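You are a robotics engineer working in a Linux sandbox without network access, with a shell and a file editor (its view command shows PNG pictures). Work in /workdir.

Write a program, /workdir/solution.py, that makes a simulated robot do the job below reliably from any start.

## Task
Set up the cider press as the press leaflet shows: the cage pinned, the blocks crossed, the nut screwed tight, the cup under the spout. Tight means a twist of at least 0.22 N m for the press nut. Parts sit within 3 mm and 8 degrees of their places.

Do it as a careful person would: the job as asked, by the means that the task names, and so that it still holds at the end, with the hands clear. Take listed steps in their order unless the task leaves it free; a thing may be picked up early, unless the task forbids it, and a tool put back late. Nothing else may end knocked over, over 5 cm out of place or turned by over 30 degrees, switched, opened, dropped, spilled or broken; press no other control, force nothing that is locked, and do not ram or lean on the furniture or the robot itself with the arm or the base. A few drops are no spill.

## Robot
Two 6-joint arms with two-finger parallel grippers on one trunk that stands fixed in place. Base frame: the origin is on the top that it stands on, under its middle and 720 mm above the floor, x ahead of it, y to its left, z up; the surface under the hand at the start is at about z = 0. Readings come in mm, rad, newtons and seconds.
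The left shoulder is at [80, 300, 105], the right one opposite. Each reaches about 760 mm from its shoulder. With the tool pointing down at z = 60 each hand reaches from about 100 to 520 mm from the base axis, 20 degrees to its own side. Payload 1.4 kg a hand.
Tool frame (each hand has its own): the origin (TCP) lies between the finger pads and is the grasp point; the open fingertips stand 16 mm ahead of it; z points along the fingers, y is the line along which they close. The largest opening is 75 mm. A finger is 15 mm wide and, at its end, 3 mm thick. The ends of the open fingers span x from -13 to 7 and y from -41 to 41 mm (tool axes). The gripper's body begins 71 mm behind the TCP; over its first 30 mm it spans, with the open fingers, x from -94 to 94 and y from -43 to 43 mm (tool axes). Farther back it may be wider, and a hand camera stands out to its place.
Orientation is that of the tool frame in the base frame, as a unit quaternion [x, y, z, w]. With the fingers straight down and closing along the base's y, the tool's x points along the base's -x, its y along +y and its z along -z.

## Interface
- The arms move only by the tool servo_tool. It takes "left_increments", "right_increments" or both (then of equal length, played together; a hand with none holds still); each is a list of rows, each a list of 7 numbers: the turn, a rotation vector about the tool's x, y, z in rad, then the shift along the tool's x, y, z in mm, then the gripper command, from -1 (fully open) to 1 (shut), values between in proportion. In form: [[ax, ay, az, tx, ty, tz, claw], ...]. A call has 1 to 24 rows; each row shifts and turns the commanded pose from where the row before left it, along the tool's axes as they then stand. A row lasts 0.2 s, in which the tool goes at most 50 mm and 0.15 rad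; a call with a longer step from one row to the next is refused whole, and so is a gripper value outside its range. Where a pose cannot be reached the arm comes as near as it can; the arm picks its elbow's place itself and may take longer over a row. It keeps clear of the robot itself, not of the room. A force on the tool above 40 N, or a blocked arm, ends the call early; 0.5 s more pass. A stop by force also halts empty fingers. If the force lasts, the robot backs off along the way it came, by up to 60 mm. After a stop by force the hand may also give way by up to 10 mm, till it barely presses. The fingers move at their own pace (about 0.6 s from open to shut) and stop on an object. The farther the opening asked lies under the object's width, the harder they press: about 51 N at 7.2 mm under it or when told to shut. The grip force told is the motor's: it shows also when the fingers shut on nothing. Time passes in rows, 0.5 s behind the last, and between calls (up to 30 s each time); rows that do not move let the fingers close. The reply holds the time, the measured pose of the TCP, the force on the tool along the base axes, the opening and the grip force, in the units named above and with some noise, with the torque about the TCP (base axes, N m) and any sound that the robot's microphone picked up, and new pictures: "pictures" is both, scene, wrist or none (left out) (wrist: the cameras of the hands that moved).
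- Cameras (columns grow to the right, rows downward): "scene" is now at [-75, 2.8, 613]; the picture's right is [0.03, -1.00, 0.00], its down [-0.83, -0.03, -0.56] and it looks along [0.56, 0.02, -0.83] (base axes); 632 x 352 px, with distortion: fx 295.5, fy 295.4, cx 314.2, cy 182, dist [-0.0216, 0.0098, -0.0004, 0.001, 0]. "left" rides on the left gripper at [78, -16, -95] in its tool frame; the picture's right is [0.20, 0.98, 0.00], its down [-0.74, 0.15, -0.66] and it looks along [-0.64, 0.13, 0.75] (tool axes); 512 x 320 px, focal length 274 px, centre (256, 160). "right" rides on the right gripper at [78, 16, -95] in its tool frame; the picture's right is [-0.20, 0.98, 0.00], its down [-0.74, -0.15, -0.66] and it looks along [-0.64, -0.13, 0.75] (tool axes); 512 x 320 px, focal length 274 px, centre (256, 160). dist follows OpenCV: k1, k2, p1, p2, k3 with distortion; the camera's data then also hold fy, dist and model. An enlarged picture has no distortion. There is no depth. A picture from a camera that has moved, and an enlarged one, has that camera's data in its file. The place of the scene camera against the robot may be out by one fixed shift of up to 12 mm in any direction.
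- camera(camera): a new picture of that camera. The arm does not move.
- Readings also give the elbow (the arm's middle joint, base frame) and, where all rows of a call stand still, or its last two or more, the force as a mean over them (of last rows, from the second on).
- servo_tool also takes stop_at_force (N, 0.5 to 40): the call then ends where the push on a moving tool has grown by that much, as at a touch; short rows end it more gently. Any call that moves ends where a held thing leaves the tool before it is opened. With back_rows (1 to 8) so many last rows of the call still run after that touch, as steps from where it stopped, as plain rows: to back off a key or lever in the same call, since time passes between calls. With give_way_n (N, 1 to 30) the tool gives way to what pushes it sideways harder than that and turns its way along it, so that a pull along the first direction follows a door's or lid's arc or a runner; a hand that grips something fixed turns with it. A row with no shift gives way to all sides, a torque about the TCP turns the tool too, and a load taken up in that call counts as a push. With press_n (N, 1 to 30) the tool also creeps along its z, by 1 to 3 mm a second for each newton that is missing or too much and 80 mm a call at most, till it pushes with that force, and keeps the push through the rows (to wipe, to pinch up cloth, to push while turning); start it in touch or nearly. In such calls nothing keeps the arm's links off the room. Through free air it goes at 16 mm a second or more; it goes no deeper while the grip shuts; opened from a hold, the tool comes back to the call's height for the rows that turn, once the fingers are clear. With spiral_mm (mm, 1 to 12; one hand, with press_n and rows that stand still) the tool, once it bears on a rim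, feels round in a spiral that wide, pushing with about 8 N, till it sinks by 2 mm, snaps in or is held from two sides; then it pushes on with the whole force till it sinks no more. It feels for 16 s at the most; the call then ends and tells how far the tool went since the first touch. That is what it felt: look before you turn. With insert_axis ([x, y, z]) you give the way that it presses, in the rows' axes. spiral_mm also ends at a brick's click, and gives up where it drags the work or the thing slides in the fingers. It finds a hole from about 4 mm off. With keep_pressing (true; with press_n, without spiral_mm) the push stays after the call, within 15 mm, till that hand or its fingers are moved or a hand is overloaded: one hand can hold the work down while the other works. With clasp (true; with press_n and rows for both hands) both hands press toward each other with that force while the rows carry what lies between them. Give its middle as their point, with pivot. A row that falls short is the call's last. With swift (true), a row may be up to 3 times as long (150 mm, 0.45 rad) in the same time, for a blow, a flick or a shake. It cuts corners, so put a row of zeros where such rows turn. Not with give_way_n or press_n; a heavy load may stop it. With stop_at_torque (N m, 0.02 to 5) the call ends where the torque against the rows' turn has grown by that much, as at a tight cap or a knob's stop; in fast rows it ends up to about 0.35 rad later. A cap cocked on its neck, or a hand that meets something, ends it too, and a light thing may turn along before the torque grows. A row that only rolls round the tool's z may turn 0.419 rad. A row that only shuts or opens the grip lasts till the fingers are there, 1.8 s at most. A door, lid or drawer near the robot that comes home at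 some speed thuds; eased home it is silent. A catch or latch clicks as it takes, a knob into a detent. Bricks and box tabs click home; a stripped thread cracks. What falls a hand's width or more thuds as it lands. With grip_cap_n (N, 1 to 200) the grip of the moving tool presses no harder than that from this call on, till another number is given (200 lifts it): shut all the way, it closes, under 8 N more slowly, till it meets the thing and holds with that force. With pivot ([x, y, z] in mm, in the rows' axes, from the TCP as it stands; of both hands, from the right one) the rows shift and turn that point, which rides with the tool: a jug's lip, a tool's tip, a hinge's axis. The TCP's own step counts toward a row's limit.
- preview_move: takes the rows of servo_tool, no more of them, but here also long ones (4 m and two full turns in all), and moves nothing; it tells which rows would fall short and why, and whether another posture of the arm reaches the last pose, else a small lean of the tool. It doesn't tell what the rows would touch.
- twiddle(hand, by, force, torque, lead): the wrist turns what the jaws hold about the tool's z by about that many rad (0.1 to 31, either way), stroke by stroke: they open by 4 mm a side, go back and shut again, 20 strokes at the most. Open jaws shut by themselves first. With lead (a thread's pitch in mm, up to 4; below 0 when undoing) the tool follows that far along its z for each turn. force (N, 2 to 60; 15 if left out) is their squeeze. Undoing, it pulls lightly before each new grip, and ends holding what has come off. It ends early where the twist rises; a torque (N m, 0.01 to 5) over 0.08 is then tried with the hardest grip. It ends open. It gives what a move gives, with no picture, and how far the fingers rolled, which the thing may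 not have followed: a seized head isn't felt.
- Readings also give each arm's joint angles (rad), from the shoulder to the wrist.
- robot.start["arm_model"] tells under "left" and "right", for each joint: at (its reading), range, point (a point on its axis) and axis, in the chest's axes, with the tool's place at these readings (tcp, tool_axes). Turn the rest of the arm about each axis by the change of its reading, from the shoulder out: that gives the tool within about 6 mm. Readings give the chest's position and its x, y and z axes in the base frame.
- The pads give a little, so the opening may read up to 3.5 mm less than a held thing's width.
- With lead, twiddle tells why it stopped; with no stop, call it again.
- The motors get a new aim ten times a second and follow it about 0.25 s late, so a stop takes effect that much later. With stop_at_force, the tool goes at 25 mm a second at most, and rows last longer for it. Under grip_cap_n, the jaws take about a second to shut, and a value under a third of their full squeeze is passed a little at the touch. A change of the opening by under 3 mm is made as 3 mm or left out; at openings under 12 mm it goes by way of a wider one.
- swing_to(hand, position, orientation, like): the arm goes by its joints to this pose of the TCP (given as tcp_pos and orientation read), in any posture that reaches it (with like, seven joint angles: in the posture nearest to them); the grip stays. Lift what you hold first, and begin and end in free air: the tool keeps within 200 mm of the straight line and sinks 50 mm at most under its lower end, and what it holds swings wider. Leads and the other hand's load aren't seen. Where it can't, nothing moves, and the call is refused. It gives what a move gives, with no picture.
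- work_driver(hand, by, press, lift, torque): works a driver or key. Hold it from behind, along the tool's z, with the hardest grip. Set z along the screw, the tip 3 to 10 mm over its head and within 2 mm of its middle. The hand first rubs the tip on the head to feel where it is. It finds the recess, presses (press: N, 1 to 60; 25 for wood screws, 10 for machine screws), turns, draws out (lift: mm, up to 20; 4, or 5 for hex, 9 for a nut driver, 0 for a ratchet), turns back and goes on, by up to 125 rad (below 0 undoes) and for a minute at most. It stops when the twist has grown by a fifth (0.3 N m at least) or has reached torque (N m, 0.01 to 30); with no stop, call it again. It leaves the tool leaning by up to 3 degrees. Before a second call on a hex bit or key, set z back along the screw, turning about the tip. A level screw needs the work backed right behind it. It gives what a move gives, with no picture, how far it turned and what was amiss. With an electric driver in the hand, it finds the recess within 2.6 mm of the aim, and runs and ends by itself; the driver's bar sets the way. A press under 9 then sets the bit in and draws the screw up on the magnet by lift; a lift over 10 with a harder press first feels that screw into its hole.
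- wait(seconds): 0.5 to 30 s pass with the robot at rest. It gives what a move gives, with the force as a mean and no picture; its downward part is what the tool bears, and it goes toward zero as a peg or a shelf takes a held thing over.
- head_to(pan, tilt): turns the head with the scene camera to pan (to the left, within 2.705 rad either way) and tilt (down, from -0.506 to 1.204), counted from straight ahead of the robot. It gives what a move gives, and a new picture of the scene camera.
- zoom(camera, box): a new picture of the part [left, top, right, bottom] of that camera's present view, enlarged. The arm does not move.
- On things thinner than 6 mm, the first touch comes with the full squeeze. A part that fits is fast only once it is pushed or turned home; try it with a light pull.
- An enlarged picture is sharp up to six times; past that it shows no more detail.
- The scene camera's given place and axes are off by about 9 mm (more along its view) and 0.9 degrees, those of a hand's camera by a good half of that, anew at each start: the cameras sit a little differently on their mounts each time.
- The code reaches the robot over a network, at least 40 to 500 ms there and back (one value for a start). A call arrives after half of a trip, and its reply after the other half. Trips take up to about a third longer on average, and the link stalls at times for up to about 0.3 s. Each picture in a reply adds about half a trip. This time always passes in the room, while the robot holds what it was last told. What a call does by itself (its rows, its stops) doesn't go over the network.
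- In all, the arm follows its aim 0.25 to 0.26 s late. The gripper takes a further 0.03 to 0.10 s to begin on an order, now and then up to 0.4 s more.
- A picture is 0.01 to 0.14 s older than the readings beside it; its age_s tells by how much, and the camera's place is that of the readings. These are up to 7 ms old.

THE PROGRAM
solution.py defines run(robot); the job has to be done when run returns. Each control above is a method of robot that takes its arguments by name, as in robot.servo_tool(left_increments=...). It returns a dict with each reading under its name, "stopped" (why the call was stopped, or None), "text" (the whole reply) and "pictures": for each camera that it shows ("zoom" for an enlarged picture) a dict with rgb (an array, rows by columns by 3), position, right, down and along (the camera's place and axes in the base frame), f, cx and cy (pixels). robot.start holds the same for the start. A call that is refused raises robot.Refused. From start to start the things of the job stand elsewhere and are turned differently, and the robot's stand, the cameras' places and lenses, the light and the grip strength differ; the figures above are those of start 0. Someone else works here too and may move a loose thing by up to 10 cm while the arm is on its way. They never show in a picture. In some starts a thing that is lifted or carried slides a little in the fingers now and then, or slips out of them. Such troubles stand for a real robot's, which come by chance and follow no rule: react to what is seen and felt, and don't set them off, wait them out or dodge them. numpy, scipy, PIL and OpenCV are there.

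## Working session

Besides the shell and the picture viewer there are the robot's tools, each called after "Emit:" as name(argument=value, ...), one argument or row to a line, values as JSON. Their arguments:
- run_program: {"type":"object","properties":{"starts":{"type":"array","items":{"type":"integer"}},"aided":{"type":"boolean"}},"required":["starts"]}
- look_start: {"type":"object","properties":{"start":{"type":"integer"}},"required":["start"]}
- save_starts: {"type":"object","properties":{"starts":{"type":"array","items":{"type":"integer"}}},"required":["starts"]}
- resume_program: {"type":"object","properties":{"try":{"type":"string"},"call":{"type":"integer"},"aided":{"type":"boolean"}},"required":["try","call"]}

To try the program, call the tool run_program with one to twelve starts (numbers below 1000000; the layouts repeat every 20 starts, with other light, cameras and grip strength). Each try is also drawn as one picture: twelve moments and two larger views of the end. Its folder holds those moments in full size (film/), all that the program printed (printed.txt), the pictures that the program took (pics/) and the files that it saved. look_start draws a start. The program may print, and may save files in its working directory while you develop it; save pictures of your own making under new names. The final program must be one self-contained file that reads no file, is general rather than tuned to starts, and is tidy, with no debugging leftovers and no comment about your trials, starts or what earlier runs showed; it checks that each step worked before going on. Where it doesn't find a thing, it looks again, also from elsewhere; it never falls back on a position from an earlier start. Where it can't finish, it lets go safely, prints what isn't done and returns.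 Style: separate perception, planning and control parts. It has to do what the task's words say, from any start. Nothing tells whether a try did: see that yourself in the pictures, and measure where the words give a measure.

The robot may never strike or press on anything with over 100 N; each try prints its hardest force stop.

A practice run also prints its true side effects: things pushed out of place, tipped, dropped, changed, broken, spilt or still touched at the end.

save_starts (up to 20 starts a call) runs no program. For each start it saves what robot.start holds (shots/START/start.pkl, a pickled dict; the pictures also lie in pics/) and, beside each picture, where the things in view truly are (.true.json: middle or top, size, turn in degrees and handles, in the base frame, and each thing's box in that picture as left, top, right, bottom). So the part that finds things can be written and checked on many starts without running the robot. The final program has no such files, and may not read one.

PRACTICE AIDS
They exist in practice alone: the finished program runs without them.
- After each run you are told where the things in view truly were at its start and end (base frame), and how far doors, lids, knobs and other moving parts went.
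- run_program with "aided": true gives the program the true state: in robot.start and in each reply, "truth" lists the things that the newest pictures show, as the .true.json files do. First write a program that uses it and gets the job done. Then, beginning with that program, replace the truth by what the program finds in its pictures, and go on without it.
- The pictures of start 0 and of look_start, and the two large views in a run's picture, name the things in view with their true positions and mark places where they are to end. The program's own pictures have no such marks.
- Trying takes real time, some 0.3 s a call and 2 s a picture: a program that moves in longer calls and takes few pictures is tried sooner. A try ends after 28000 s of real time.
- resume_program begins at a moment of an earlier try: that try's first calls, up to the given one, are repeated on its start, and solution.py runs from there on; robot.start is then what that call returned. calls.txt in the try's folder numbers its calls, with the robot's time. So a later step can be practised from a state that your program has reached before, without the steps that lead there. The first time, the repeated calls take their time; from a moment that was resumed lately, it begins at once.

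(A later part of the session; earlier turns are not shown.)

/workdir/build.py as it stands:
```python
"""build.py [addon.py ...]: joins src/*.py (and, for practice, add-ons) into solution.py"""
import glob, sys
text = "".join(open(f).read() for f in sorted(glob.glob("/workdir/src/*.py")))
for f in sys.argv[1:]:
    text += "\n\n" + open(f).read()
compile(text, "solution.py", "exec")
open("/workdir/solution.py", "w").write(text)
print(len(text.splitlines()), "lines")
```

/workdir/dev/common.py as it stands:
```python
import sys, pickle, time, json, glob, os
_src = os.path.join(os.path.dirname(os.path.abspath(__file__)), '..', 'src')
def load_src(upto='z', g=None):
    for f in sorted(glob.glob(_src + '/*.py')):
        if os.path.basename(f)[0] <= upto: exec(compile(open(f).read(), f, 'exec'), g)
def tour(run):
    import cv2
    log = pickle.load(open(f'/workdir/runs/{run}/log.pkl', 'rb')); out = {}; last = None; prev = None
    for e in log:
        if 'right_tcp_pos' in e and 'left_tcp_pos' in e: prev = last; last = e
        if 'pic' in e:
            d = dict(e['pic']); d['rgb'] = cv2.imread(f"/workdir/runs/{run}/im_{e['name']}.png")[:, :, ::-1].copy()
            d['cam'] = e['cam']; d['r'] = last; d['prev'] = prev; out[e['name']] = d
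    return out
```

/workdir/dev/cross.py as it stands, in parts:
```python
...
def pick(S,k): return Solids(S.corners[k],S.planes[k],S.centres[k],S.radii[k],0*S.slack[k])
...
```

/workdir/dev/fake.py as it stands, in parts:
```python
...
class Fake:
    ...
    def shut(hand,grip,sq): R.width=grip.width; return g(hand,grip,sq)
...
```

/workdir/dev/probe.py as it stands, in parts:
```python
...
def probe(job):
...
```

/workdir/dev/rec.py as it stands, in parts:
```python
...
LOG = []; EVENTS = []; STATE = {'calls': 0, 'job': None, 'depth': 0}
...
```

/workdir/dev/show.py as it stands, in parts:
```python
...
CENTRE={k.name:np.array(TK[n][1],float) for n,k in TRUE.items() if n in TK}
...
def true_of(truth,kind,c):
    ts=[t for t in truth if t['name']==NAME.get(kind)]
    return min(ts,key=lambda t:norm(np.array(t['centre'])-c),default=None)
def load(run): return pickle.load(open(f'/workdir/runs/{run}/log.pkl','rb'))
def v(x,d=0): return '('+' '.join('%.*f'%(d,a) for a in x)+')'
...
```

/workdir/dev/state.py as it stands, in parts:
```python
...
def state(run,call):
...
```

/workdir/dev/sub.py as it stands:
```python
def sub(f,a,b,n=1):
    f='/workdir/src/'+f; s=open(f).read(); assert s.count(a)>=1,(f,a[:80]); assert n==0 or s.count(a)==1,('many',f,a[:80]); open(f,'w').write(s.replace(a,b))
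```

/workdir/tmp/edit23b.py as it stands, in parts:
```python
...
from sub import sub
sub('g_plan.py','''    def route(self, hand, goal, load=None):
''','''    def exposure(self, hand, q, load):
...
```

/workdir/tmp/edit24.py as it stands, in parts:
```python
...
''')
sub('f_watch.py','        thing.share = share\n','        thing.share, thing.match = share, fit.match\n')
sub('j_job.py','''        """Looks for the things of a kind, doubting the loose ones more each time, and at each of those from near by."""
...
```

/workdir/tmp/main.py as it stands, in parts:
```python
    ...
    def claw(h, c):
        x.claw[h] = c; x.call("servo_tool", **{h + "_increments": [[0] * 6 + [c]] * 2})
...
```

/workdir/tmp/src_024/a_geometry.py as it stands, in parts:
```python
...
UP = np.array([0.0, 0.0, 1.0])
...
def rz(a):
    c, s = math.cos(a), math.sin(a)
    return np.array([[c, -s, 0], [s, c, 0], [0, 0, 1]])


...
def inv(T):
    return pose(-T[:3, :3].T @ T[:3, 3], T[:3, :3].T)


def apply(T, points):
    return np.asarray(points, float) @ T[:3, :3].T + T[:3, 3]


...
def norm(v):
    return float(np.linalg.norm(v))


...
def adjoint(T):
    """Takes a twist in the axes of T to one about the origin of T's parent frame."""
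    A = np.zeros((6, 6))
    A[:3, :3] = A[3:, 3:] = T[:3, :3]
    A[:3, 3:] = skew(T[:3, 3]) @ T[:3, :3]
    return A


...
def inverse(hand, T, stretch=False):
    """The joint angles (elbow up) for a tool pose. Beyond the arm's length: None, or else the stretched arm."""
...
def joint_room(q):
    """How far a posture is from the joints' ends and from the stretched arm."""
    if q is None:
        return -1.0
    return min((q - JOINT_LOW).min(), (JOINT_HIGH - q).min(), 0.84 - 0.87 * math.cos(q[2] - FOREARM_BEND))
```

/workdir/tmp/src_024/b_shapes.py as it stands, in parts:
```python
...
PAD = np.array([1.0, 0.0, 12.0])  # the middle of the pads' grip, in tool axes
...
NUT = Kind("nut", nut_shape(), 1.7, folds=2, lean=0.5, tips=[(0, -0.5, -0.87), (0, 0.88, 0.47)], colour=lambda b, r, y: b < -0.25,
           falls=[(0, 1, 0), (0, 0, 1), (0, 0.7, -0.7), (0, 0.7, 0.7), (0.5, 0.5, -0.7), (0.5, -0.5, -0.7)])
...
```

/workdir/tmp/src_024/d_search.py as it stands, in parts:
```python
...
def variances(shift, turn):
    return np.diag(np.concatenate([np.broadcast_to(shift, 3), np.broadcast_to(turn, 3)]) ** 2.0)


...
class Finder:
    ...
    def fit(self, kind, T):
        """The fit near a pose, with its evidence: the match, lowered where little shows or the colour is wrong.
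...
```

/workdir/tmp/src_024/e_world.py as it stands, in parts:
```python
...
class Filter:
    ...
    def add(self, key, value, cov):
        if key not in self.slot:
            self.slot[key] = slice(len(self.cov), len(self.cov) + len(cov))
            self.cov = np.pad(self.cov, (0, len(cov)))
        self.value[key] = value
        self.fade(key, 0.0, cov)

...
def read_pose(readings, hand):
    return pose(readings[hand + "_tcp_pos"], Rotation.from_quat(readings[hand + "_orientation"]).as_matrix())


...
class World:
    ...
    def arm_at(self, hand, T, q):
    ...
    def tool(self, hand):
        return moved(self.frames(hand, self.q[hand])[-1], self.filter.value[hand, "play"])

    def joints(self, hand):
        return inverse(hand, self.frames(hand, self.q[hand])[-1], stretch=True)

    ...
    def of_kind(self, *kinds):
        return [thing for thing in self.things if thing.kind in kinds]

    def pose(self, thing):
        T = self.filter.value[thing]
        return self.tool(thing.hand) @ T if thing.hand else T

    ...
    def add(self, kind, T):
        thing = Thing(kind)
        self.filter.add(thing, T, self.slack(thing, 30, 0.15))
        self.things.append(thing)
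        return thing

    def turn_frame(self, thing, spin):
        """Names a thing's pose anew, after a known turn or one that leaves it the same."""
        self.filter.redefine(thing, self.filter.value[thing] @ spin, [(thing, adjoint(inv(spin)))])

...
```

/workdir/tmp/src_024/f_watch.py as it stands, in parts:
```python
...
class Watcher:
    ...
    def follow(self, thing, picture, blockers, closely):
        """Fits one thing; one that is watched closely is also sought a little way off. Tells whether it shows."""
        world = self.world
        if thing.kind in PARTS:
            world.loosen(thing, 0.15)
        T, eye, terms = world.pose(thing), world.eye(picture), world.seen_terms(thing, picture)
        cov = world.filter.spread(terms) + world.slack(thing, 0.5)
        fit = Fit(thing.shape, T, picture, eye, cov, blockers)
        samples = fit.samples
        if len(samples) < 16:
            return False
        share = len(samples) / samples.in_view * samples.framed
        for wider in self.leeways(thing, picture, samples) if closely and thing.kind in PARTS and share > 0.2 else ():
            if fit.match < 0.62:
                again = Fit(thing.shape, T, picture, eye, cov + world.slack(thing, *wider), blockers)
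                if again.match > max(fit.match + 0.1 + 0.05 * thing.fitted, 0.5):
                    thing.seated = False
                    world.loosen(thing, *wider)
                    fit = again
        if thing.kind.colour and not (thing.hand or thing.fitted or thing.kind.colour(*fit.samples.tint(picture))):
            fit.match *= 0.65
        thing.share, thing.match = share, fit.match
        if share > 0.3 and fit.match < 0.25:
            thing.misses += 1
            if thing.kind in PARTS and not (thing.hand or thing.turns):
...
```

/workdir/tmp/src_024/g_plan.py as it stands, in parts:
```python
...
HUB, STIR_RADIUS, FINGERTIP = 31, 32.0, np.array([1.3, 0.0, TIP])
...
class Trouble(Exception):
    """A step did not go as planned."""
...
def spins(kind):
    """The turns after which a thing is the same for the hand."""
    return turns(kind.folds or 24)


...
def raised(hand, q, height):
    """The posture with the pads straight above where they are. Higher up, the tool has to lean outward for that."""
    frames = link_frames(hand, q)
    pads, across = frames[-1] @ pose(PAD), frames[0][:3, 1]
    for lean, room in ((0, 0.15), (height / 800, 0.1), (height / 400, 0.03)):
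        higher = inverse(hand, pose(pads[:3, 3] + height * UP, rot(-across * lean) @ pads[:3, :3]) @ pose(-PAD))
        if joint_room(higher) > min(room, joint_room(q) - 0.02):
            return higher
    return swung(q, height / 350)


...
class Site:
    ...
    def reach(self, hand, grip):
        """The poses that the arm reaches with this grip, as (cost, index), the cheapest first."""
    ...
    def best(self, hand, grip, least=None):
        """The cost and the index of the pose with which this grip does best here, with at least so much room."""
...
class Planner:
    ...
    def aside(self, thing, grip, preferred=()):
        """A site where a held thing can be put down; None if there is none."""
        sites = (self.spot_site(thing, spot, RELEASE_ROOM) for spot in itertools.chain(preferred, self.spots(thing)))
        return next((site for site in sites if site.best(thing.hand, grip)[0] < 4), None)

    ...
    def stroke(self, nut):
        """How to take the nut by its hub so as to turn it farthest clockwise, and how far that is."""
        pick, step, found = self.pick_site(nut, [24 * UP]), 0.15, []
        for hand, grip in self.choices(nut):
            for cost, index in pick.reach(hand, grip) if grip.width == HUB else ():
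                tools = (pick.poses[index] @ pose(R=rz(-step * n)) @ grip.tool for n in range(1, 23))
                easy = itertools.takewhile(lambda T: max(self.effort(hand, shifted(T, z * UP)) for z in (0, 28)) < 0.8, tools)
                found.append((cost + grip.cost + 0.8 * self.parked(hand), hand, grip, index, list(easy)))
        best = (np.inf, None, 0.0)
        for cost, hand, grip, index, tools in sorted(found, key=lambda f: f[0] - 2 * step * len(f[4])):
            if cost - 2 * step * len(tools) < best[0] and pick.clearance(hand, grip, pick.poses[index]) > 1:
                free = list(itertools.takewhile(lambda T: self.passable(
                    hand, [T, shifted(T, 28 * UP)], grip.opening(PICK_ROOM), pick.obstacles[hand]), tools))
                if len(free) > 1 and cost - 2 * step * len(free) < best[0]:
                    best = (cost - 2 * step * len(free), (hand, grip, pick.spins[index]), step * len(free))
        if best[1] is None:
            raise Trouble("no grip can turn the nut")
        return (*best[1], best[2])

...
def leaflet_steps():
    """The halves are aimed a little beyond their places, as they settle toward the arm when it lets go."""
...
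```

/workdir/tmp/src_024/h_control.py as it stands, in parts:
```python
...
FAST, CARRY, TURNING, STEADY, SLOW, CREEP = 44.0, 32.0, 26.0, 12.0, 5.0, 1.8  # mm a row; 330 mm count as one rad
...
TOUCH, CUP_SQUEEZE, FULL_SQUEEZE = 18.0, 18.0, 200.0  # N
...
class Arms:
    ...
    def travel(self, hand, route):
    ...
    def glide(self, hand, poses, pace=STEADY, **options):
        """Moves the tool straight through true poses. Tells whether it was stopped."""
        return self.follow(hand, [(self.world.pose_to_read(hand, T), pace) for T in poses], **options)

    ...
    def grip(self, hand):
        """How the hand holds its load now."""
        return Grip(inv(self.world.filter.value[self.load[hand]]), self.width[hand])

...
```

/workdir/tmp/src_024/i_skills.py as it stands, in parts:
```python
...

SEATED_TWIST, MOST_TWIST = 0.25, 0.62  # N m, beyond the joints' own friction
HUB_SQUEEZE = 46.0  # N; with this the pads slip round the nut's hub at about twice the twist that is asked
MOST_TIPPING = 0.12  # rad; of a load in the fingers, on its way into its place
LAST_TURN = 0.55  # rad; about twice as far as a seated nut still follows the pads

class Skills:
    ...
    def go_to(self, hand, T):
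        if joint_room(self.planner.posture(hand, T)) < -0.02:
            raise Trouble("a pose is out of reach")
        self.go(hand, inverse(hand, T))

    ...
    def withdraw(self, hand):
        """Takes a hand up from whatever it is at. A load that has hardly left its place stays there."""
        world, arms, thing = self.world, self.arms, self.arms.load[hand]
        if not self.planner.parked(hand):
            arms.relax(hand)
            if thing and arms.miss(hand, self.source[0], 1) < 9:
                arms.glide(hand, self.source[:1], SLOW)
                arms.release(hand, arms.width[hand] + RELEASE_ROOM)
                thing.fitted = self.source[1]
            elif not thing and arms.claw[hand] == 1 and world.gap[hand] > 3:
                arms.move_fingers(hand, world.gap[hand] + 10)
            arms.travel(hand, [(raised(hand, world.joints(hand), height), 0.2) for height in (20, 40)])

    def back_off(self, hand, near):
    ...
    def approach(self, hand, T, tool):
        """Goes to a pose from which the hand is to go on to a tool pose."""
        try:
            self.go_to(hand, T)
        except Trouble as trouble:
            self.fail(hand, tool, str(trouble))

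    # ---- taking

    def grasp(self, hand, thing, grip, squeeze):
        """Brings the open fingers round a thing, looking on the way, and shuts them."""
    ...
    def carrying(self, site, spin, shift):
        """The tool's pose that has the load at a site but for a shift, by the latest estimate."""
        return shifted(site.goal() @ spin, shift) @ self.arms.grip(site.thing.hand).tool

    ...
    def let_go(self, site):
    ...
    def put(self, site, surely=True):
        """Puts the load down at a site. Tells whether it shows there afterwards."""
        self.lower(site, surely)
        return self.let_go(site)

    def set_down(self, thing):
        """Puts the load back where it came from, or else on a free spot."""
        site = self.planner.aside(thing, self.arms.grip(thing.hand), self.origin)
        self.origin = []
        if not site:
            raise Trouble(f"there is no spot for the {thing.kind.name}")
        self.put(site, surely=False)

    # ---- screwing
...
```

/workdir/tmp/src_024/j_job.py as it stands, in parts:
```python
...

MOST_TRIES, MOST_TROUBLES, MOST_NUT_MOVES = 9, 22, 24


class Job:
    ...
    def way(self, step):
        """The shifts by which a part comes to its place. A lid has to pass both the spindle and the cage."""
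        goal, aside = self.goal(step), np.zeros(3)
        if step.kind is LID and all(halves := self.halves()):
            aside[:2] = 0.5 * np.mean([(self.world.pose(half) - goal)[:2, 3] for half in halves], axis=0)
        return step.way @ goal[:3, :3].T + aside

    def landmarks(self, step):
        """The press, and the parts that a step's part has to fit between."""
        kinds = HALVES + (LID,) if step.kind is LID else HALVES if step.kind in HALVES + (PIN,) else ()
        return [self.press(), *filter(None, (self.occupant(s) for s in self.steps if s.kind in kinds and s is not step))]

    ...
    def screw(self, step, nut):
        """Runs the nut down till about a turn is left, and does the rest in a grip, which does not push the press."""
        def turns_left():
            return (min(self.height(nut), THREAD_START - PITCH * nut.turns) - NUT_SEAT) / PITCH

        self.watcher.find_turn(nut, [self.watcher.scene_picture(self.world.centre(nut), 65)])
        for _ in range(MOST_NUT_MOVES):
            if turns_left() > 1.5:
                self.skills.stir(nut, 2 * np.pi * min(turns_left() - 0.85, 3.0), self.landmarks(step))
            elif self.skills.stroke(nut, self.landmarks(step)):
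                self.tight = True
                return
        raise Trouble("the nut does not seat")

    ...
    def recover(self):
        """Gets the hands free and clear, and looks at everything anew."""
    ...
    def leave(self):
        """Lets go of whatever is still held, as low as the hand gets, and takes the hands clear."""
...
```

View /workdir/tmp/m.png

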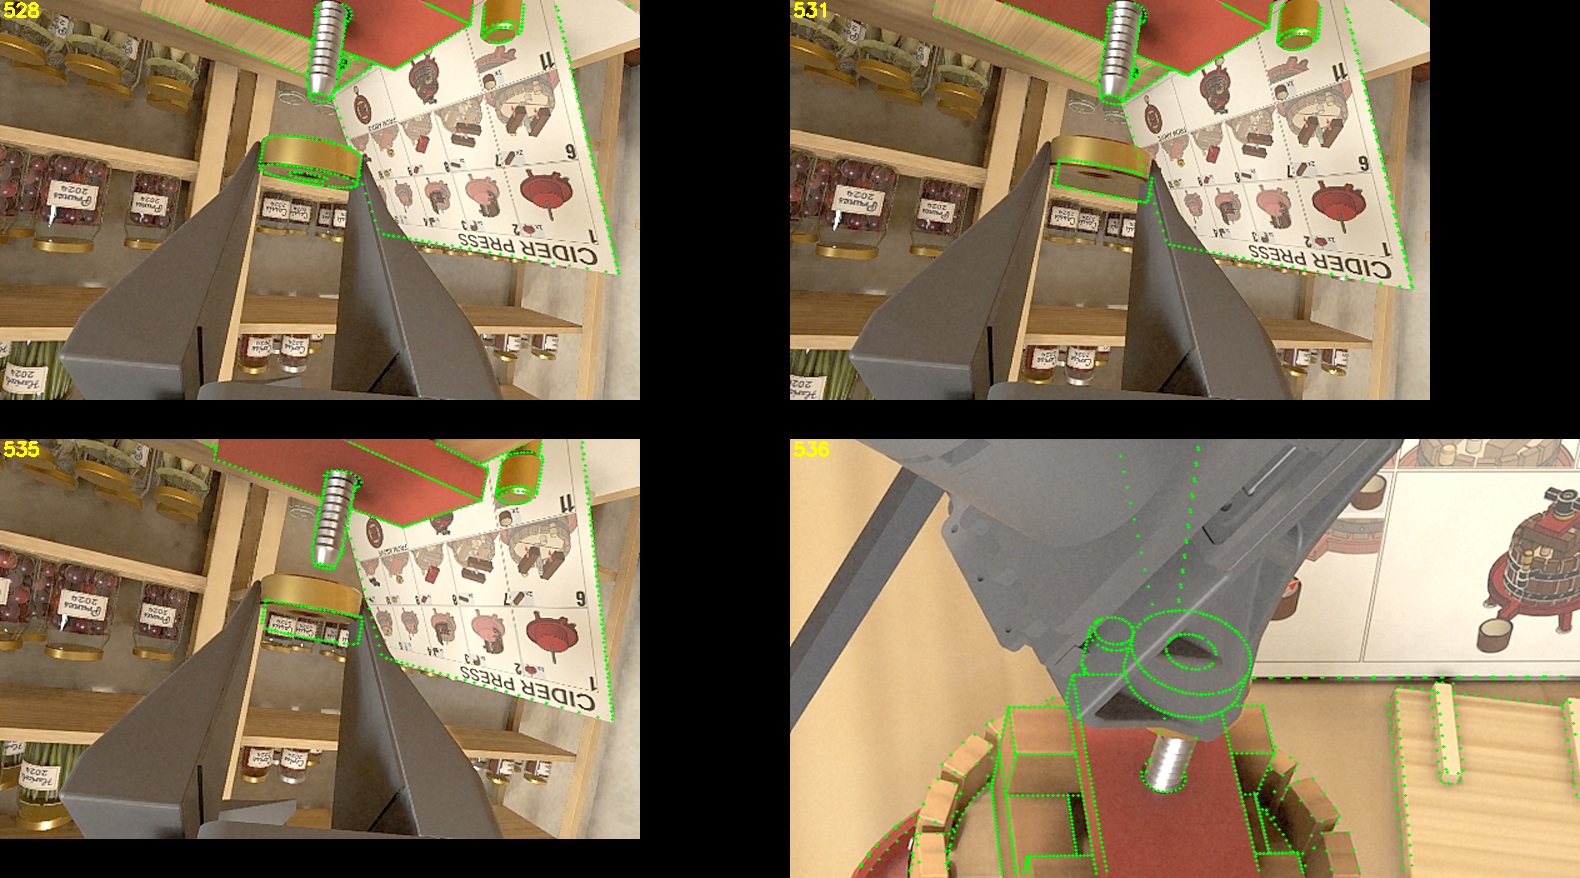

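```bash
cd /workdir/dev; export OMP_NUM_THREADS=1; cat > heldjumps.py <<'EOF'
from show import *
import glob
rows=[]
for f in sorted(glob.glob('/workdir/runs/02[0-5]_*/log.pkl')):
    run=f.split('/')[-2]; LOG,EV=load(run); taken={}
    for e in EV:
        if e['tag']!='op': continue
        if e['op']=='attach':
            for k,r in enumerate(e['after']):
                if r[2]: taken[r[2]]=inv(r[1])@e['tools'][r[2]]
        if e['op']!='observe' or len(e['before'])!=len(e['after']): continue
        for a,b in zip(e['before'],e['after']):
            if b[2] and b[2] in taken:
                p=apply(taken[b[2]],PAD); pad=apply(e['tools'][b[2]],PAD)
                d=apply(b[1],p)-apply(a[1],p); up=(apply(b[1],p)-pad)[2]
                c0,c1=apply(a[1],CENTRE[a[0]]),apply(b[1],CENTRE[b[0]]); tr=true_of(LOG[e['call']][2].get('truth',[]),a[0],c0)
                if tr and (norm(d)>3.5 or (up>3 and d[2]>1)): rows.append((up,'%s:%d %s d%s up%.1f err %.1f->%.1f'%(run.replace('_start','/'),e['call'],a[0][:4],v(d),up,norm(c0-tr['centre']),norm(c1-tr['centre'])),norm(c0-tr['centre']),norm(c1-tr['centre'])))
rows.sort(key=lambda r:-r[0])
print(len(rows),'better',sum(r[3]<r[2] for r in rows))
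print('\n'.join(r[1] for r in rows if r[0]>1.5 or r[3]>r[2]+1))
EOF
timeout 200 python3 heldjumps.py | head -50
```

```text
26 better 23
025/139:535 wash d(-3 4 1) up7.2 err 9.3->8.6
025/139:531 wash d(4 -6 5) up5.8 err 2.2->8.6
021/87:393 bloc d(-5 0 5) up5.5 err 5.1->4.5
020/86:656 cup d(-0 2 3) up2.7 err 5.2->2.5
022/88:57 low- d(4 3 1) up0.9 err 5.8->13.8
021/93:338 lid d(-1 -0 -4) up-3.8 err 1.1->4.2
```

```bash
cd /workdir; grep -n "tight" src/*.py; grep -n "class Thing" -A18 src/e_world.py; grep -n "def turn_frame" -A12 src/e_world.py; grep -n "    def add" -A8 src/e_world.py | head -12; cat dev/sub.py; sed -n 73,160p src/j_job.py
```

```text
src/i_skills.py:294:        while the pads slip round it; that is kept short, as a lasting twist shifts the stack. Tells whether it is tight."""
src/j_job.py:15:        self.steps, self.tight, self.visited = leaflet_steps(), False, []
src/j_job.py:127:            return bool(thing) and self.tight and abs(self.height(thing) - NUT_SEAT) < 3
src/j_job.py:242:                self.tight = True
60:class Thing:
61-    def __init__(self, kind):
62-        self.kind, self.shape, self.hand = kind, kind.shape, None
63-        self.lost, self.fallen = False, False  # not where it was believed to be; slipped out of the fingers
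64-        self.fitted, self.turns = kind is PRESS, 0.0  # a part of the press; how far it has been screwed on
65-        self.seated = False  # its height and level are known from what it lies on
66-        self.share, self.match = 0.0, 0.0  # how much of it the last picture could show, and how well that matched
67-        self.shown = False  # the last picture showed it clearly
68-        self.misses = 0  # pictures in a row that lacked it
69-        self.evidence, self.doubted = 1.0, False  # how well it showed when found; a better find may take its place
70-
71-
72-def read_pose(readings, hand):
73-    return pose(readings[hand + "_tcp_pos"], Rotation.from_quat(readings[hand + "_orientation"]).as_matrix())
74-
75-
76-def error_basis(q):
77-    """How offsets, gain errors and sag turn into errors of the joint angles."""
78-    sag = np.zeros((6, 3))
228:    def turn_frame(self, thing, spin):
229-        """Names a thing's pose anew, after a known turn or one that leaves it the same."""
230-        self.filter.redefine(thing, self.filter.value[thing] @ spin, [(thing, adjoint(inv(spin)))])
231-
232-    def attach(self, thing, hand, grip):
233-        """From now on the thing rides with the tool, which aimed at this pose on it; the fingers have centred it."""
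234-        off = apply(inv(self.tool(hand)) @ self.pose(thing) @ grip, PAD) - PAD
235-        in_hand = pose(off * [1, 0, 1]) @ inv(grip)
236-        thing.hand, thing.fitted, thing.seated, thing.evidence, thing.doubted = hand, False, False, 1.0, False
237-        A = adjoint(inv(in_hand) @ pose(PAD))
238-        self.filter.add(thing, in_hand, A @ variances([1.3, 0.5, 1.3], [0.02, 0.03, 0.03]) @ A.T)
239-
240-    def detach(self, thing):
14:    def add(self, key, value, cov):
15-        if key not in self.slot:
16-            self.slot[key] = slice(len(self.cov), len(self.cov) + len(cov))
17-            self.cov = np.pad(self.cov, (0, len(cov)))
18-        self.value[key] = value
19-        self.fade(key, 0.0, cov)
20-
21-    def fade(self, key, keep, cov):
22-        """Keeps a share of an error and adds an independent one."""
--
222:    def add(self, kind, T):
223-        thing = Thing(kind)
def sub(f,a,b,n=1):
    f='/workdir/src/'+f; s=open(f).read(); assert s.count(a)>=1,(f,a[:80]); assert n==0 or s.count(a)==1,('many',f,a[:80]); open(f,'w').write(s.replace(a,b))
    def review(self):
        """With the arms out of the way, looks closely at the press and at all that is in place."""
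        world, press = self.world, self.press()
        self.skills.park()
        if cup := self.occupant(self.steps[-1]):
            world.loosen(cup, 2.0)
            self.watcher.zoom_on(world.centre(cup) + [20, 0, 0], 60, [press, cup])
        self.watcher.zoom_on(apply(world.pose(press), [-30, 0, 110]), 130, [press, *filter(None, map(self.occupant, self.steps))])
        for step in self.steps:
            thing = self.occupant(step)
            if thing and not thing.seated and step.kind not in (PIN, NUT):
                off, lean = abs(self.height(thing) - step.place[2, 3]), tilt(world.pose(thing))
                if off < 2.8 and lean < 0.05 or (step.kind is CUP and off < 6 and lean < 0.1):
                    world.seat(thing, press, step.place[2, 3])

    # ---- what is where

    def press(self):
        if not self.world.of_kind(PRESS):
            raise Trouble("the press is not found")
        return self.world.of_kind(PRESS)[0]

    def height(self, thing):
        return (inv(self.world.pose(self.press())) @ self.world.pose(thing))[2, 3]

    def goal(self, step):
        """A part's place. The second half goes by the first. A pin goes by the eyes; once in them it draws the cage along."""
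        world, T = self.world, self.world.pose(self.press()) @ step.place
        if step.kind is HIGH_HALF and (low := self.occupant(self.steps[0])):
            return pose([*(0.7 * world.pose(low) + 0.3 * T)[:2, 3], T[2, 3]], rz(heading(world.pose(low)) + np.pi))
        if step.kind is PIN and all(halves := self.halves()) and all(norm((world.pose(p) - T)[:3, 3]) > 13 for p in world.of_kind(PIN)):
            eyes = [apply(world.pose(half), [side * step.place[0, 3], 0, 56]) for half, side in zip(halves, (1, -1))]
            return pose([*(0.35 * eyes[0] + 0.65 * eyes[1])[:2], T[2, 3]], T[:3, :3])
        return T

    def occupant(self, step):
        """The thing that is at a step's place, well or badly; None if there is none."""
        goal = self.world.pose(self.press()) @ step.place
        for thing in self.world.of_kind(step.kind):
            sideways, upward, angle = step.misfit(self.world.pose(thing), goal)
            if not (thing.lost or thing.hand) and sideways < 16 and -14 < upward < 32 and angle < 0.6:
                return thing

    def halves(self):
        return [self.occupant(step) for step in self.steps if step.kind in HALVES]

    def loose(self, kind):
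        placed = [self.occupant(step) for step in self.steps if step.kind is kind]
        return [thing for thing in self.world.of_kind(kind) if not thing.lost and thing not in placed]

    def in_place(self, step):
        """Tells whether a step is done. A part that has just been put down is held to closer limits than the task's."""
        thing = self.occupant(step)
        if not thing or step.kind is NUT:
            return bool(thing) and self.tight and abs(self.height(thing) - NUT_SEAT) < 3
        sideways, upward, angle = step.misfit(self.world.pose(thing), self.goal(step))
        share = 0.95 if step.kind in GUIDED or self.covers(step) else np.clip(0.45 + 0.15 * step.tries, 0.8 * step.passed, 0.95)
        fits = sideways < (5 if step.kind in GUIDED else 3 * share) and abs(upward) < 3 + 2 * step.passed and angle < 0.14 * share
        step.passed |= fits
        return fits

    def covers(self, step):
        """The steps whose parts lie on top of this one's, the highest first."""
        return [other for other in reversed(self.steps) if other.lies_on(step) and self.occupant(other)]

    def pushed_off(self, step):
        """Tells whether the middle of a cage half is too far off, while no block is yet in the way of putting it right."""
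        if step.kind not in HALVES or not (half := self.occupant(step)) or any(self.occupant(s) for s in self.steps if s.kind is BLOCK):
            return False
        return norm((self.world.centre(half) - apply(self.world.pose(self.press()) @ step.place, half.shape.centre))[:2]) > 2.4

    def locked(self, step):
        """The pins hold the cage, and the nut holds the stack."""
        holders = [s for s in self.steps if s.kind is (PIN if step.kind in HALVES else NUT if step.kind in STACKED else None)]
        return bool(holders) and all(map(self.occupant, holders)) and not self.pushed_off(step)

    def next_step(self):
        """The first step that is not done. A part that lies about right is left so once its tries are spent."""
        for step in self.steps:
            if not (self.in_place(step) or self.locked(step) or (step.tries == MOST_TRIES and self.occupant(step))):
                return step

    def way(self, step):
        """The shifts by which a part comes to its place. A lid has to pass both the spindle and the cage."""
        goal, aside = self.goal(step), np.zeros(3)
        if step.kind is LID and all(halves := self.halves()):
            aside[:2] = 0.5 * np.mean([(self.world.pose(half) - goal)[:2, 3] for half in halves], axis=0)
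        return step.way @ goal[:3, :3].T + aside
```

```bash
cd /workdir; export OMP_NUM_THREADS=1 OPENBLAS_NUM_THREADS=1; python3 - <<'EOF'
import sys; sys.path.insert(0,'/workdir/dev')
from sub import sub
# held things do not rise in the fingers
sub('e_world.py','''        self.lost, self.fallen = False, False  #''','''        self.taken = None  # its pose in the tool's frame when the fingers last shut on it
        self.lost, self.fallen = False, False  #''')
sub('e_world.py','''        in_hand = pose(off * [1, 0, 1]) @ inv(grip)
        thing.hand, thing.fitted, thing.seated, thing.evidence, thing.doubted = hand, False, False, 1.0, False
        A = adjoint(inv(in_hand) @ pose(PAD))
        self.filter.add(thing, in_hand, A @ variances([1.3, 0.5, 1.3], [0.02, 0.03, 0.03]) @ A.T)
''','''        thing.taken = pose(off * [1, 0, 1]) @ inv(grip)
        thing.hand, thing.fitted, thing.seated, thing.evidence, thing.doubted = hand, False, False, 1.0, False
        self.as_taken(thing)

    def as_taken(self, thing):
        """Takes a held thing to sit in the fingers as it did when they shut."""
        A = adjoint(inv(thing.taken) @ pose(PAD))
        self.filter.add(thing, thing.taken, A @ variances([1.3, 0.5, 1.3], [0.02, 0.03, 0.03]) @ A.T)

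    def risen(self, thing, T):
        """How far a held thing would have moved up between the pads to be at this pose."""
        return (apply(T @ inv(thing.taken), PAD) - apply(self.tool(thing.hand), PAD))[2]
''')
sub('f_watch.py','''        """Fits one thing; one that is watched closely is also sought a little way off. Tells whether it shows."""''',
'''        """Fits one thing; one that is watched closely is also sought a little way off, though a held one does not slide
        upward. Tells whether it shows."""''')
sub('f_watch.py','''                if again.match > max(fit.match + 0.1 + 0.05 * thing.fitted, 0.5):
''','''                possible = not thing.hand or world.risen(thing, again.pose) < 4
                if possible and again.match > max(fit.match + 0.1 + 0.05 * thing.fitted, 0.5):
''')
# putting down by touch
sub('i_skills.py','''        """Puts the load back where it came from, or else on a free spot."""
        site = self.planner.aside(thing, self.arms.grip(thing.hand), self.origin)
        self.origin = []
        if not site:
            raise Trouble(f"there is no spot for the {thing.kind.name}")
        self.put(site, surely=False)
''','''        """Puts the load back where it came from, or else on a free spot. If none suits the way in which it seems to be
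        held, the hand goes by the grip as it was taken, and by touch."""
        arms, hand, origin, self.origin = self.arms, thing.hand, self.origin, []
        if site := self.planner.aside(thing, arms.grip(hand), origin):
            self.put(site, surely=False)
            return
        self.world.as_taken(thing)
        if not (site := self.planner.aside(thing, arms.grip(hand), origin)):
            raise Trouble(f"there is no spot for the {thing.kind.name}")
        spin = site.spins[site.best(hand, arms.grip(hand))[1]]
        self.go_to(hand, self.carrying(site, spin, site.way[0]))
        arms.glide(hand, [self.carrying(site, spin, 0 * UP)], SLOW, stop_at_force=TOUCH)
        self.let_go(site)
''')
sub('i_skills.py','''            arms.travel(hand, [(raised(hand, world.joints(hand), height), 0.2) for height in (20, 40)])
''','''            if world.tool(hand)[2, 3] < FREE_HEIGHT:
                arms.travel(hand, [(raised(hand, world.joints(hand), height), 0.2) for height in (20, 40)])
''')
sub('g_plan.py','''        if joint_room(higher) > min(room, joint_room(q) - 0.02):''','''        if higher is not None and joint_room(higher) > min(room, joint_room(q) - 0.02):''')
# the nut
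sub('i_skills.py','''SEATED_TWIST, MOST_TWIST = 0.25, 0.62  # N m, beyond the joints' own friction
HUB_SQUEEZE = 46.0  # N; with this the pads slip round the nut's hub at about twice the twist that is asked
''','''SEATED_TWIST, MOST_TWIST = 0.25, 1.0  # N m of growth in the reading, which holds the joints' own friction too
HUB_SQUEEZE = 52.0  # N; with this the pads slip round the nut's hub at about twice the twist that is asked
FREE_HEIGHT = 360.0  # mm; up there a hand and its load are clear of everything
''')
sub('i_skills.py','''LAST_TURN = 0.55  # rad; about twice as far as a seated nut still follows the pads''','''LAST_TURN = 0.5  # rad; so far the pads can slip round the hub without meeting a wing''')
sub('i_skills.py','''        while the pads slip round it; that is kept short, as a lasting twist shifts the stack. Tells whether it is tight."""''',
'''        while the pads slip round it; that is kept short, as a lasting twist shifts the stack. Tells whether it held firm."""''')
sub('g_plan.py','''            for cost, index in pick.reach(hand, grip) if grip.width == HUB else ():''','''            room_to_slip = grip.width == HUB and grip.tool[0, 1] < 0.1
            for cost, index in pick.reach(hand, grip) if room_to_slip else ():''')
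sub('j_job.py','''MOST_TRIES, MOST_TROUBLES, MOST_NUT_MOVES = 9, 22, 24
''','''MOST_TRIES, MOST_TROUBLES, MOST_NUT_MOVES = 9, 22, 24
FIRM_STROKES = 2  # the pads may slip early once, so the nut has to hold firm in a second grip as well
''')
sub('j_job.py','self.steps, self.tight, self.visited = leaflet_steps(), False, []','self.steps, self.firm_strokes, self.visited = leaflet_steps(), 0, []')
sub('j_job.py','bool(thing) and self.tight and abs','bool(thing) and self.firm_strokes >= FIRM_STROKES and abs')
sub('j_job.py','''            elif self.skills.stroke(nut, self.landmarks(step)):
                self.tight = True
                return
''','''            else:
                self.firm_strokes += self.skills.stroke(nut, self.landmarks(step))
                if self.firm_strokes >= FIRM_STROKES:
                    return
''')
sub('j_job.py','''            except Trouble as trouble:
                print(f"Trouble: {trouble}.")
                action, troubles = self.recover, troubles + 1
        try:
            self.leave()
        except Trouble as trouble:''','''            except Exception as trouble:  # whatever went wrong, the hands are freed and the scene is looked at anew
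                print(f"Trouble: {trouble}.")
                action, troubles = self.recover, troubles + 1
        try:
            self.leave()
        except Exception as trouble:''')
EOF
python3 build.py; cd dev; (timeout 280 python3 fake.py 0 9 14 > ../tmp/f1.txt 2>&1 &) ; cat > t139.py <<'EOF'
from state import *
R,J,LOG,EV=state('025_start139',536); W=J.world
att=[e for e in EV if e.get('op')=='attach'][-1]; k=[i for i,r in enumerate(att['after']) if r[2]][0]; t=W.things[k]; h='left'
e=[e for e in EV if e['tag']=='op' and e['call']<=536][-1]
T=read_pose(LOG[538][2],h); R.T[h]=T; W.arm_at(h,T,inverse(h,T)); R.width=35; R.gap[h]=W.gap[h]=34.2; J.arms.claw[h]=1.0; J.arms.aim[h]=T
t.hand=h; t.taken=inv(att['tools'][h])@att['after'][k][1]; W.filter.value[t]=inv(e['tools'][h])@e['after'][k][1]
J.arms.load[h],J.arms.width[h]=t,35; J.skills.origin=[att['before'][k][1]]
print('risen',W.risen(t,W.pose(t)),'site',J.planner.aside(t,J.arms.grip(h),J.skills.origin))
J.recover(); print('after',W.pose(t)[:3,3],t.hand,R.calls)
J.run(); print(R.calls,J.firm_strokes)
EOF
timeout 250 python3 t139.py 2>&1 | tail -12; cat ../tmp/f1.txt
```

```text
3117 lines
risen 7.2398827664952705 site None
after [286.31 394.41   9.92] None 8
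Trouble: 'pictures'.
The press is set up.
155 2
```

```bash
cd /workdir/dev; export OMP_NUM_THREADS=1 OPENBLAS_NUM_THREADS=1; cat > tstroke.py <<'EOF'
from state import *
for run in sys.argv[1:]:
    LOG,EV=pickle.load(open(f'/workdir/runs/{run}/log.pkl','rb')); c=[e['call'] for e in EV if e['tag']=='>stroke'][-1]
    R,J,LOG,EV=state(run,c); W=J.world; nut=W.of_kind(NUT)[0]; out=[]
    for n in range(12):
        W.turn_frame(nut,pose(R=rz(np.pi/12)))
        try: h,g,s,a=J.planner.stroke(nut); out.append('%s%.0f/l%.0f'%(h[0],np.degrees(a),np.degrees(math.acos(-g.tool[2,2]))))
        except Trouble: out.append('NONE')
    print(run,' '.join(out),flush=True)
EOF
timeout 200 python3 tstroke.py 025_start105 025_start120 023_start111 024_start134; cat ../tmp/f1.txt | cut -c1-330
```

```text
025_start105 l43/l48 l60/l48 l77/l48 l77/l48 l77/l48 r43/l42 r52/l36 r69/l36 r86/l42 r103/l42 r103/l42 r103/l42
025_start120 r95/l48 r95/l48 r95/l48 r103/l48 l86/l48 l103/l48 l103/l48 l103/l48 r34/l48 r43/l36 r60/l42 r77/l42
023_start111 r103/l48 r103/l48 r103/l48 r112/l48 l69/l48 l86/l48 l86/l48 l86/l48 r43/l48 r52/l36 r69/l42 r86/l42
024_start134 r60/l36 r77/l42 r86/l30 r95/l42 r95/l42 r112/l48 l52/l48 l52/l48 l60/l48 l60/l48 r26/l30 r43/l36
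```

```bash
cd /workdir/dev; export OMP_NUM_THREADS=1 OPENBLAS_NUM_THREADS=1; cat > twist3.py <<'EOF'
from show import *
import glob
for f in sorted(glob.glob('/workdir/runs/025_*/probe.pkl')):
    hand,tool,rows=pickle.load(open(f,'rb')); print(f.split('/')[-2],hand,'yaw %.0f lean %.0f'%(np.degrees(math.atan2(-tool[0,1],tool[1,1])),np.degrees(math.acos(-tool[2,2]))), 'gaps',[round(r[5],1) for r in rows if r[0]=='A'][::3])
for f in sorted(glob.glob('/workdir/runs/02[34]_*/log.pkl')):
    run=f.split('/')[-2]; LOG,EV=load(run)
    ss=[e['call'] for e in EV if e['tag']=='>screw']
    seq=[(i,x) for i,(n,kw,r) in enumerate(LOG) for x in r.get('truth',[]) if x['name']=='press nut']
    b=[x for i,x in seq if i<=ss[0]][-1]; d=(b['yaw']-seq[-1][1]['yaw']+90)%180-90
    out=[]
    for s,t in list(zip([e['call'] for e in EV if e['tag']=='>stroke'],[e['call'] for e in EV if e['tag']=='<stroke']))[-2:]:
        calls=[i for i in range(s,t+1) if 'stop_at_torque' in LOG[i][1]]
        if not calls: continue
        h='left' if 'left_increments' in LOG[calls[0]][1] else 'right'
        e=[e for e in EV if e['tag']=='op' and e['call']<calls[0]][-1]; prev=next(c[2] for c in LOG[calls[0]-1::-1] if h+'_tcp_pos' in c[2])
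        rd=read_pose(next(c[2] for c in LOG[e['call']::-1] if h+'_tcp_pos' in c[2]),h); fix=e['tools'][h]@inv(rd)
        def rel(r,i):
            T=fix@read_pose(r,h); n=[x for k,x in seq if k<=i][-1]
            return (np.degrees(math.atan2(-T[0,1],T[1,1]))-n['yaw']+90)%180-90,np.degrees(math.acos(-T[2,2])),(b['yaw']-n['yaw']+90)%180-90
        a,z=rel(prev,calls[0]-1),rel(LOG[calls[-1]][2],calls[-1])
        out.append('%s l%.0f yaw %.0f->%.0f d %.0f->%.0f %s'%(h[0],a[1],a[0],z[0],a[2],z[2],'S' if LOG[calls[-1]][2].get('stopped') else '-'))
    print(run[9:],'d%.0f'%d,' | '.join(out))
EOF
python3 twist3.py; cat ../tmp/f1.txt | cut -c1-330
```

```text
025_start103 right yaw 29 lean 36 gaps [31.4, 31.2, 31.2, 31.1, 30.8, 30.7, 30.7, 30.7, 30.7]
025_start105 right yaw 29 lean 36 gaps [31.4, 31.4, 31.4, 31.0, 30.7, 30.7, 30.7, 30.7, 31.0, 31.4, 31.4]
025_start113 right yaw 29 lean 42 gaps [31.5, 31.4, 31.2, 30.8, 30.6, 30.6, 30.6]
025_start115 right yaw 29 lean 42 gaps [31.5, 31.3, 31.2, 30.9, 30.7, 30.7, 30.8, 30.9, 31.2, 31.3, 31.2]
025_start120 left yaw -14 lean 48 gaps [30.7, 30.7, 30.7, 30.9, 31.2, 31.4, 31.4]
100 d36 l l47 yaw 15->15 d 87->9 - | r l35 yaw 29->15 d 9->36 S
103 d34 l l48 yaw -15->-15 d 52->-69 - | r l48 yaw -14->-16 d -68->34 S
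105 d31 l l48 yaw 0->1 d 65->-46 - | r l35 yaw -0->-16 d -46->31 -
106 d44 l l47 yaw 29->29 d 71->-16 - | r l47 yaw 28->13 d -17->44 S
107 d46 r l36 yaw 0->-7 d -55->40 - | r l42 yaw 29->4 d 40->46 -
108 d47 r l36 yaw -15->-15 d -67->34 - | r l29 yaw 29->14 d 34->47 S
111 d38 l l48 yaw 28->28 d 75->-11 - | r l42 yaw 28->26 d -11->38 S
112 d48 r l48 yaw -15->-16 d -70->45 - | l l48 yaw -15->-16 d 46->48 S
113 d34 l l48 yaw 0->-0 d 67->-54 - | r l48 yaw 0->-17 d -54->34 -
115 d37 r l48 yaw -14->-16 d -70->36 - | r l42 yaw 30->14 d 36->37 S
116 d47 l l48 yaw 14->14 d 85->-9 - | r l35 yaw 29->26 d -9->47 S
118 d46 r l42 yaw 0->1 d -68->35 - | l l48 yaw -15->-15 d 35->46 S
120 d34 l l48 yaw 15->14 d 74->-4 - | r l36 yaw 28->15 d -4->34 S
121 d46 r l42 yaw -15->-15 d -68->34 - | r l35 yaw 29->25 d 34->45 S
122 d40 r l41 yaw -15->-16 d -69->37 - | r l41 yaw 29->15 d 37->40 S
124 d47 l l48 yaw 15->15 d 69->-34 - | r l42 yaw 14->12 d -34->47 S
125 d34 l l48 yaw 1->1 d 63->-49 - | r l36 yaw 0->-16 d -48->34 -
128 d47 l l48 yaw 15->14 d 78->-42 - | r l35 yaw 14->15 d -42->47 S
129 d45 r l48 yaw -15->-15 d -64->38 - | r l41 yaw 29->28 d 38->45 S
130 d48 r l42 yaw 0->-1 d -64->37 - | l l48 yaw -14->-15 d 37->48 S
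134 d48 r l36 yaw -15->-15 d -68->34 - | r l35 yaw 30->15 d 34->48 S
135 d48 l l48 yaw 0->1 d 67->-53 - | r l48 yaw 1->-3 d -53->48 S
137 d48 r l48 yaw -14->-15 d -70->46 - | l l48 yaw -15->-15 d 46->48 S
139 d36 l l48 yaw 15->15 d 81->-40 - | r l35 yaw 14->13 d -40->36 S
The press is set up.
0 clock 877 calls 298 pics 284 cpu 22 vl vl vr vr bloc:r2.9 stir r0.45 stir r0.45 r60 l103 r77 l103 r77 l103 r77 l95 cup:l4.9 via cup:l3.2
```

```bash
cd /workdir; sleep 20; cat tmp/f1.txt | cut -c1-330; rm -rf tmp/src_026; cp -r src tmp/src_026; python3 build.py; cp solution.py tmp/solution_clean_026.py; python3 build.py dev/rec.py
```

```text
The press is set up.
0 clock 877 calls 298 pics 284 cpu 22 vl vl vr vr bloc:r2.9 stir r0.45 stir r0.45 r60 l103 r77 l103 r77 l103 r77 l95 cup:l4.9 via cup:l3.2
The press is set up.
9 clock 924 calls 327 pics 309 cpu 33 vl vl vr vr high:l2.5 via bloc:r2.9 bloc:r3.4 via bloc:r2.5 vr stir r0.45 stir r0.45 r60 l69 r103 l60 r103 r26 l69 r103 l60 r95
3117 lines
3195 lines
```

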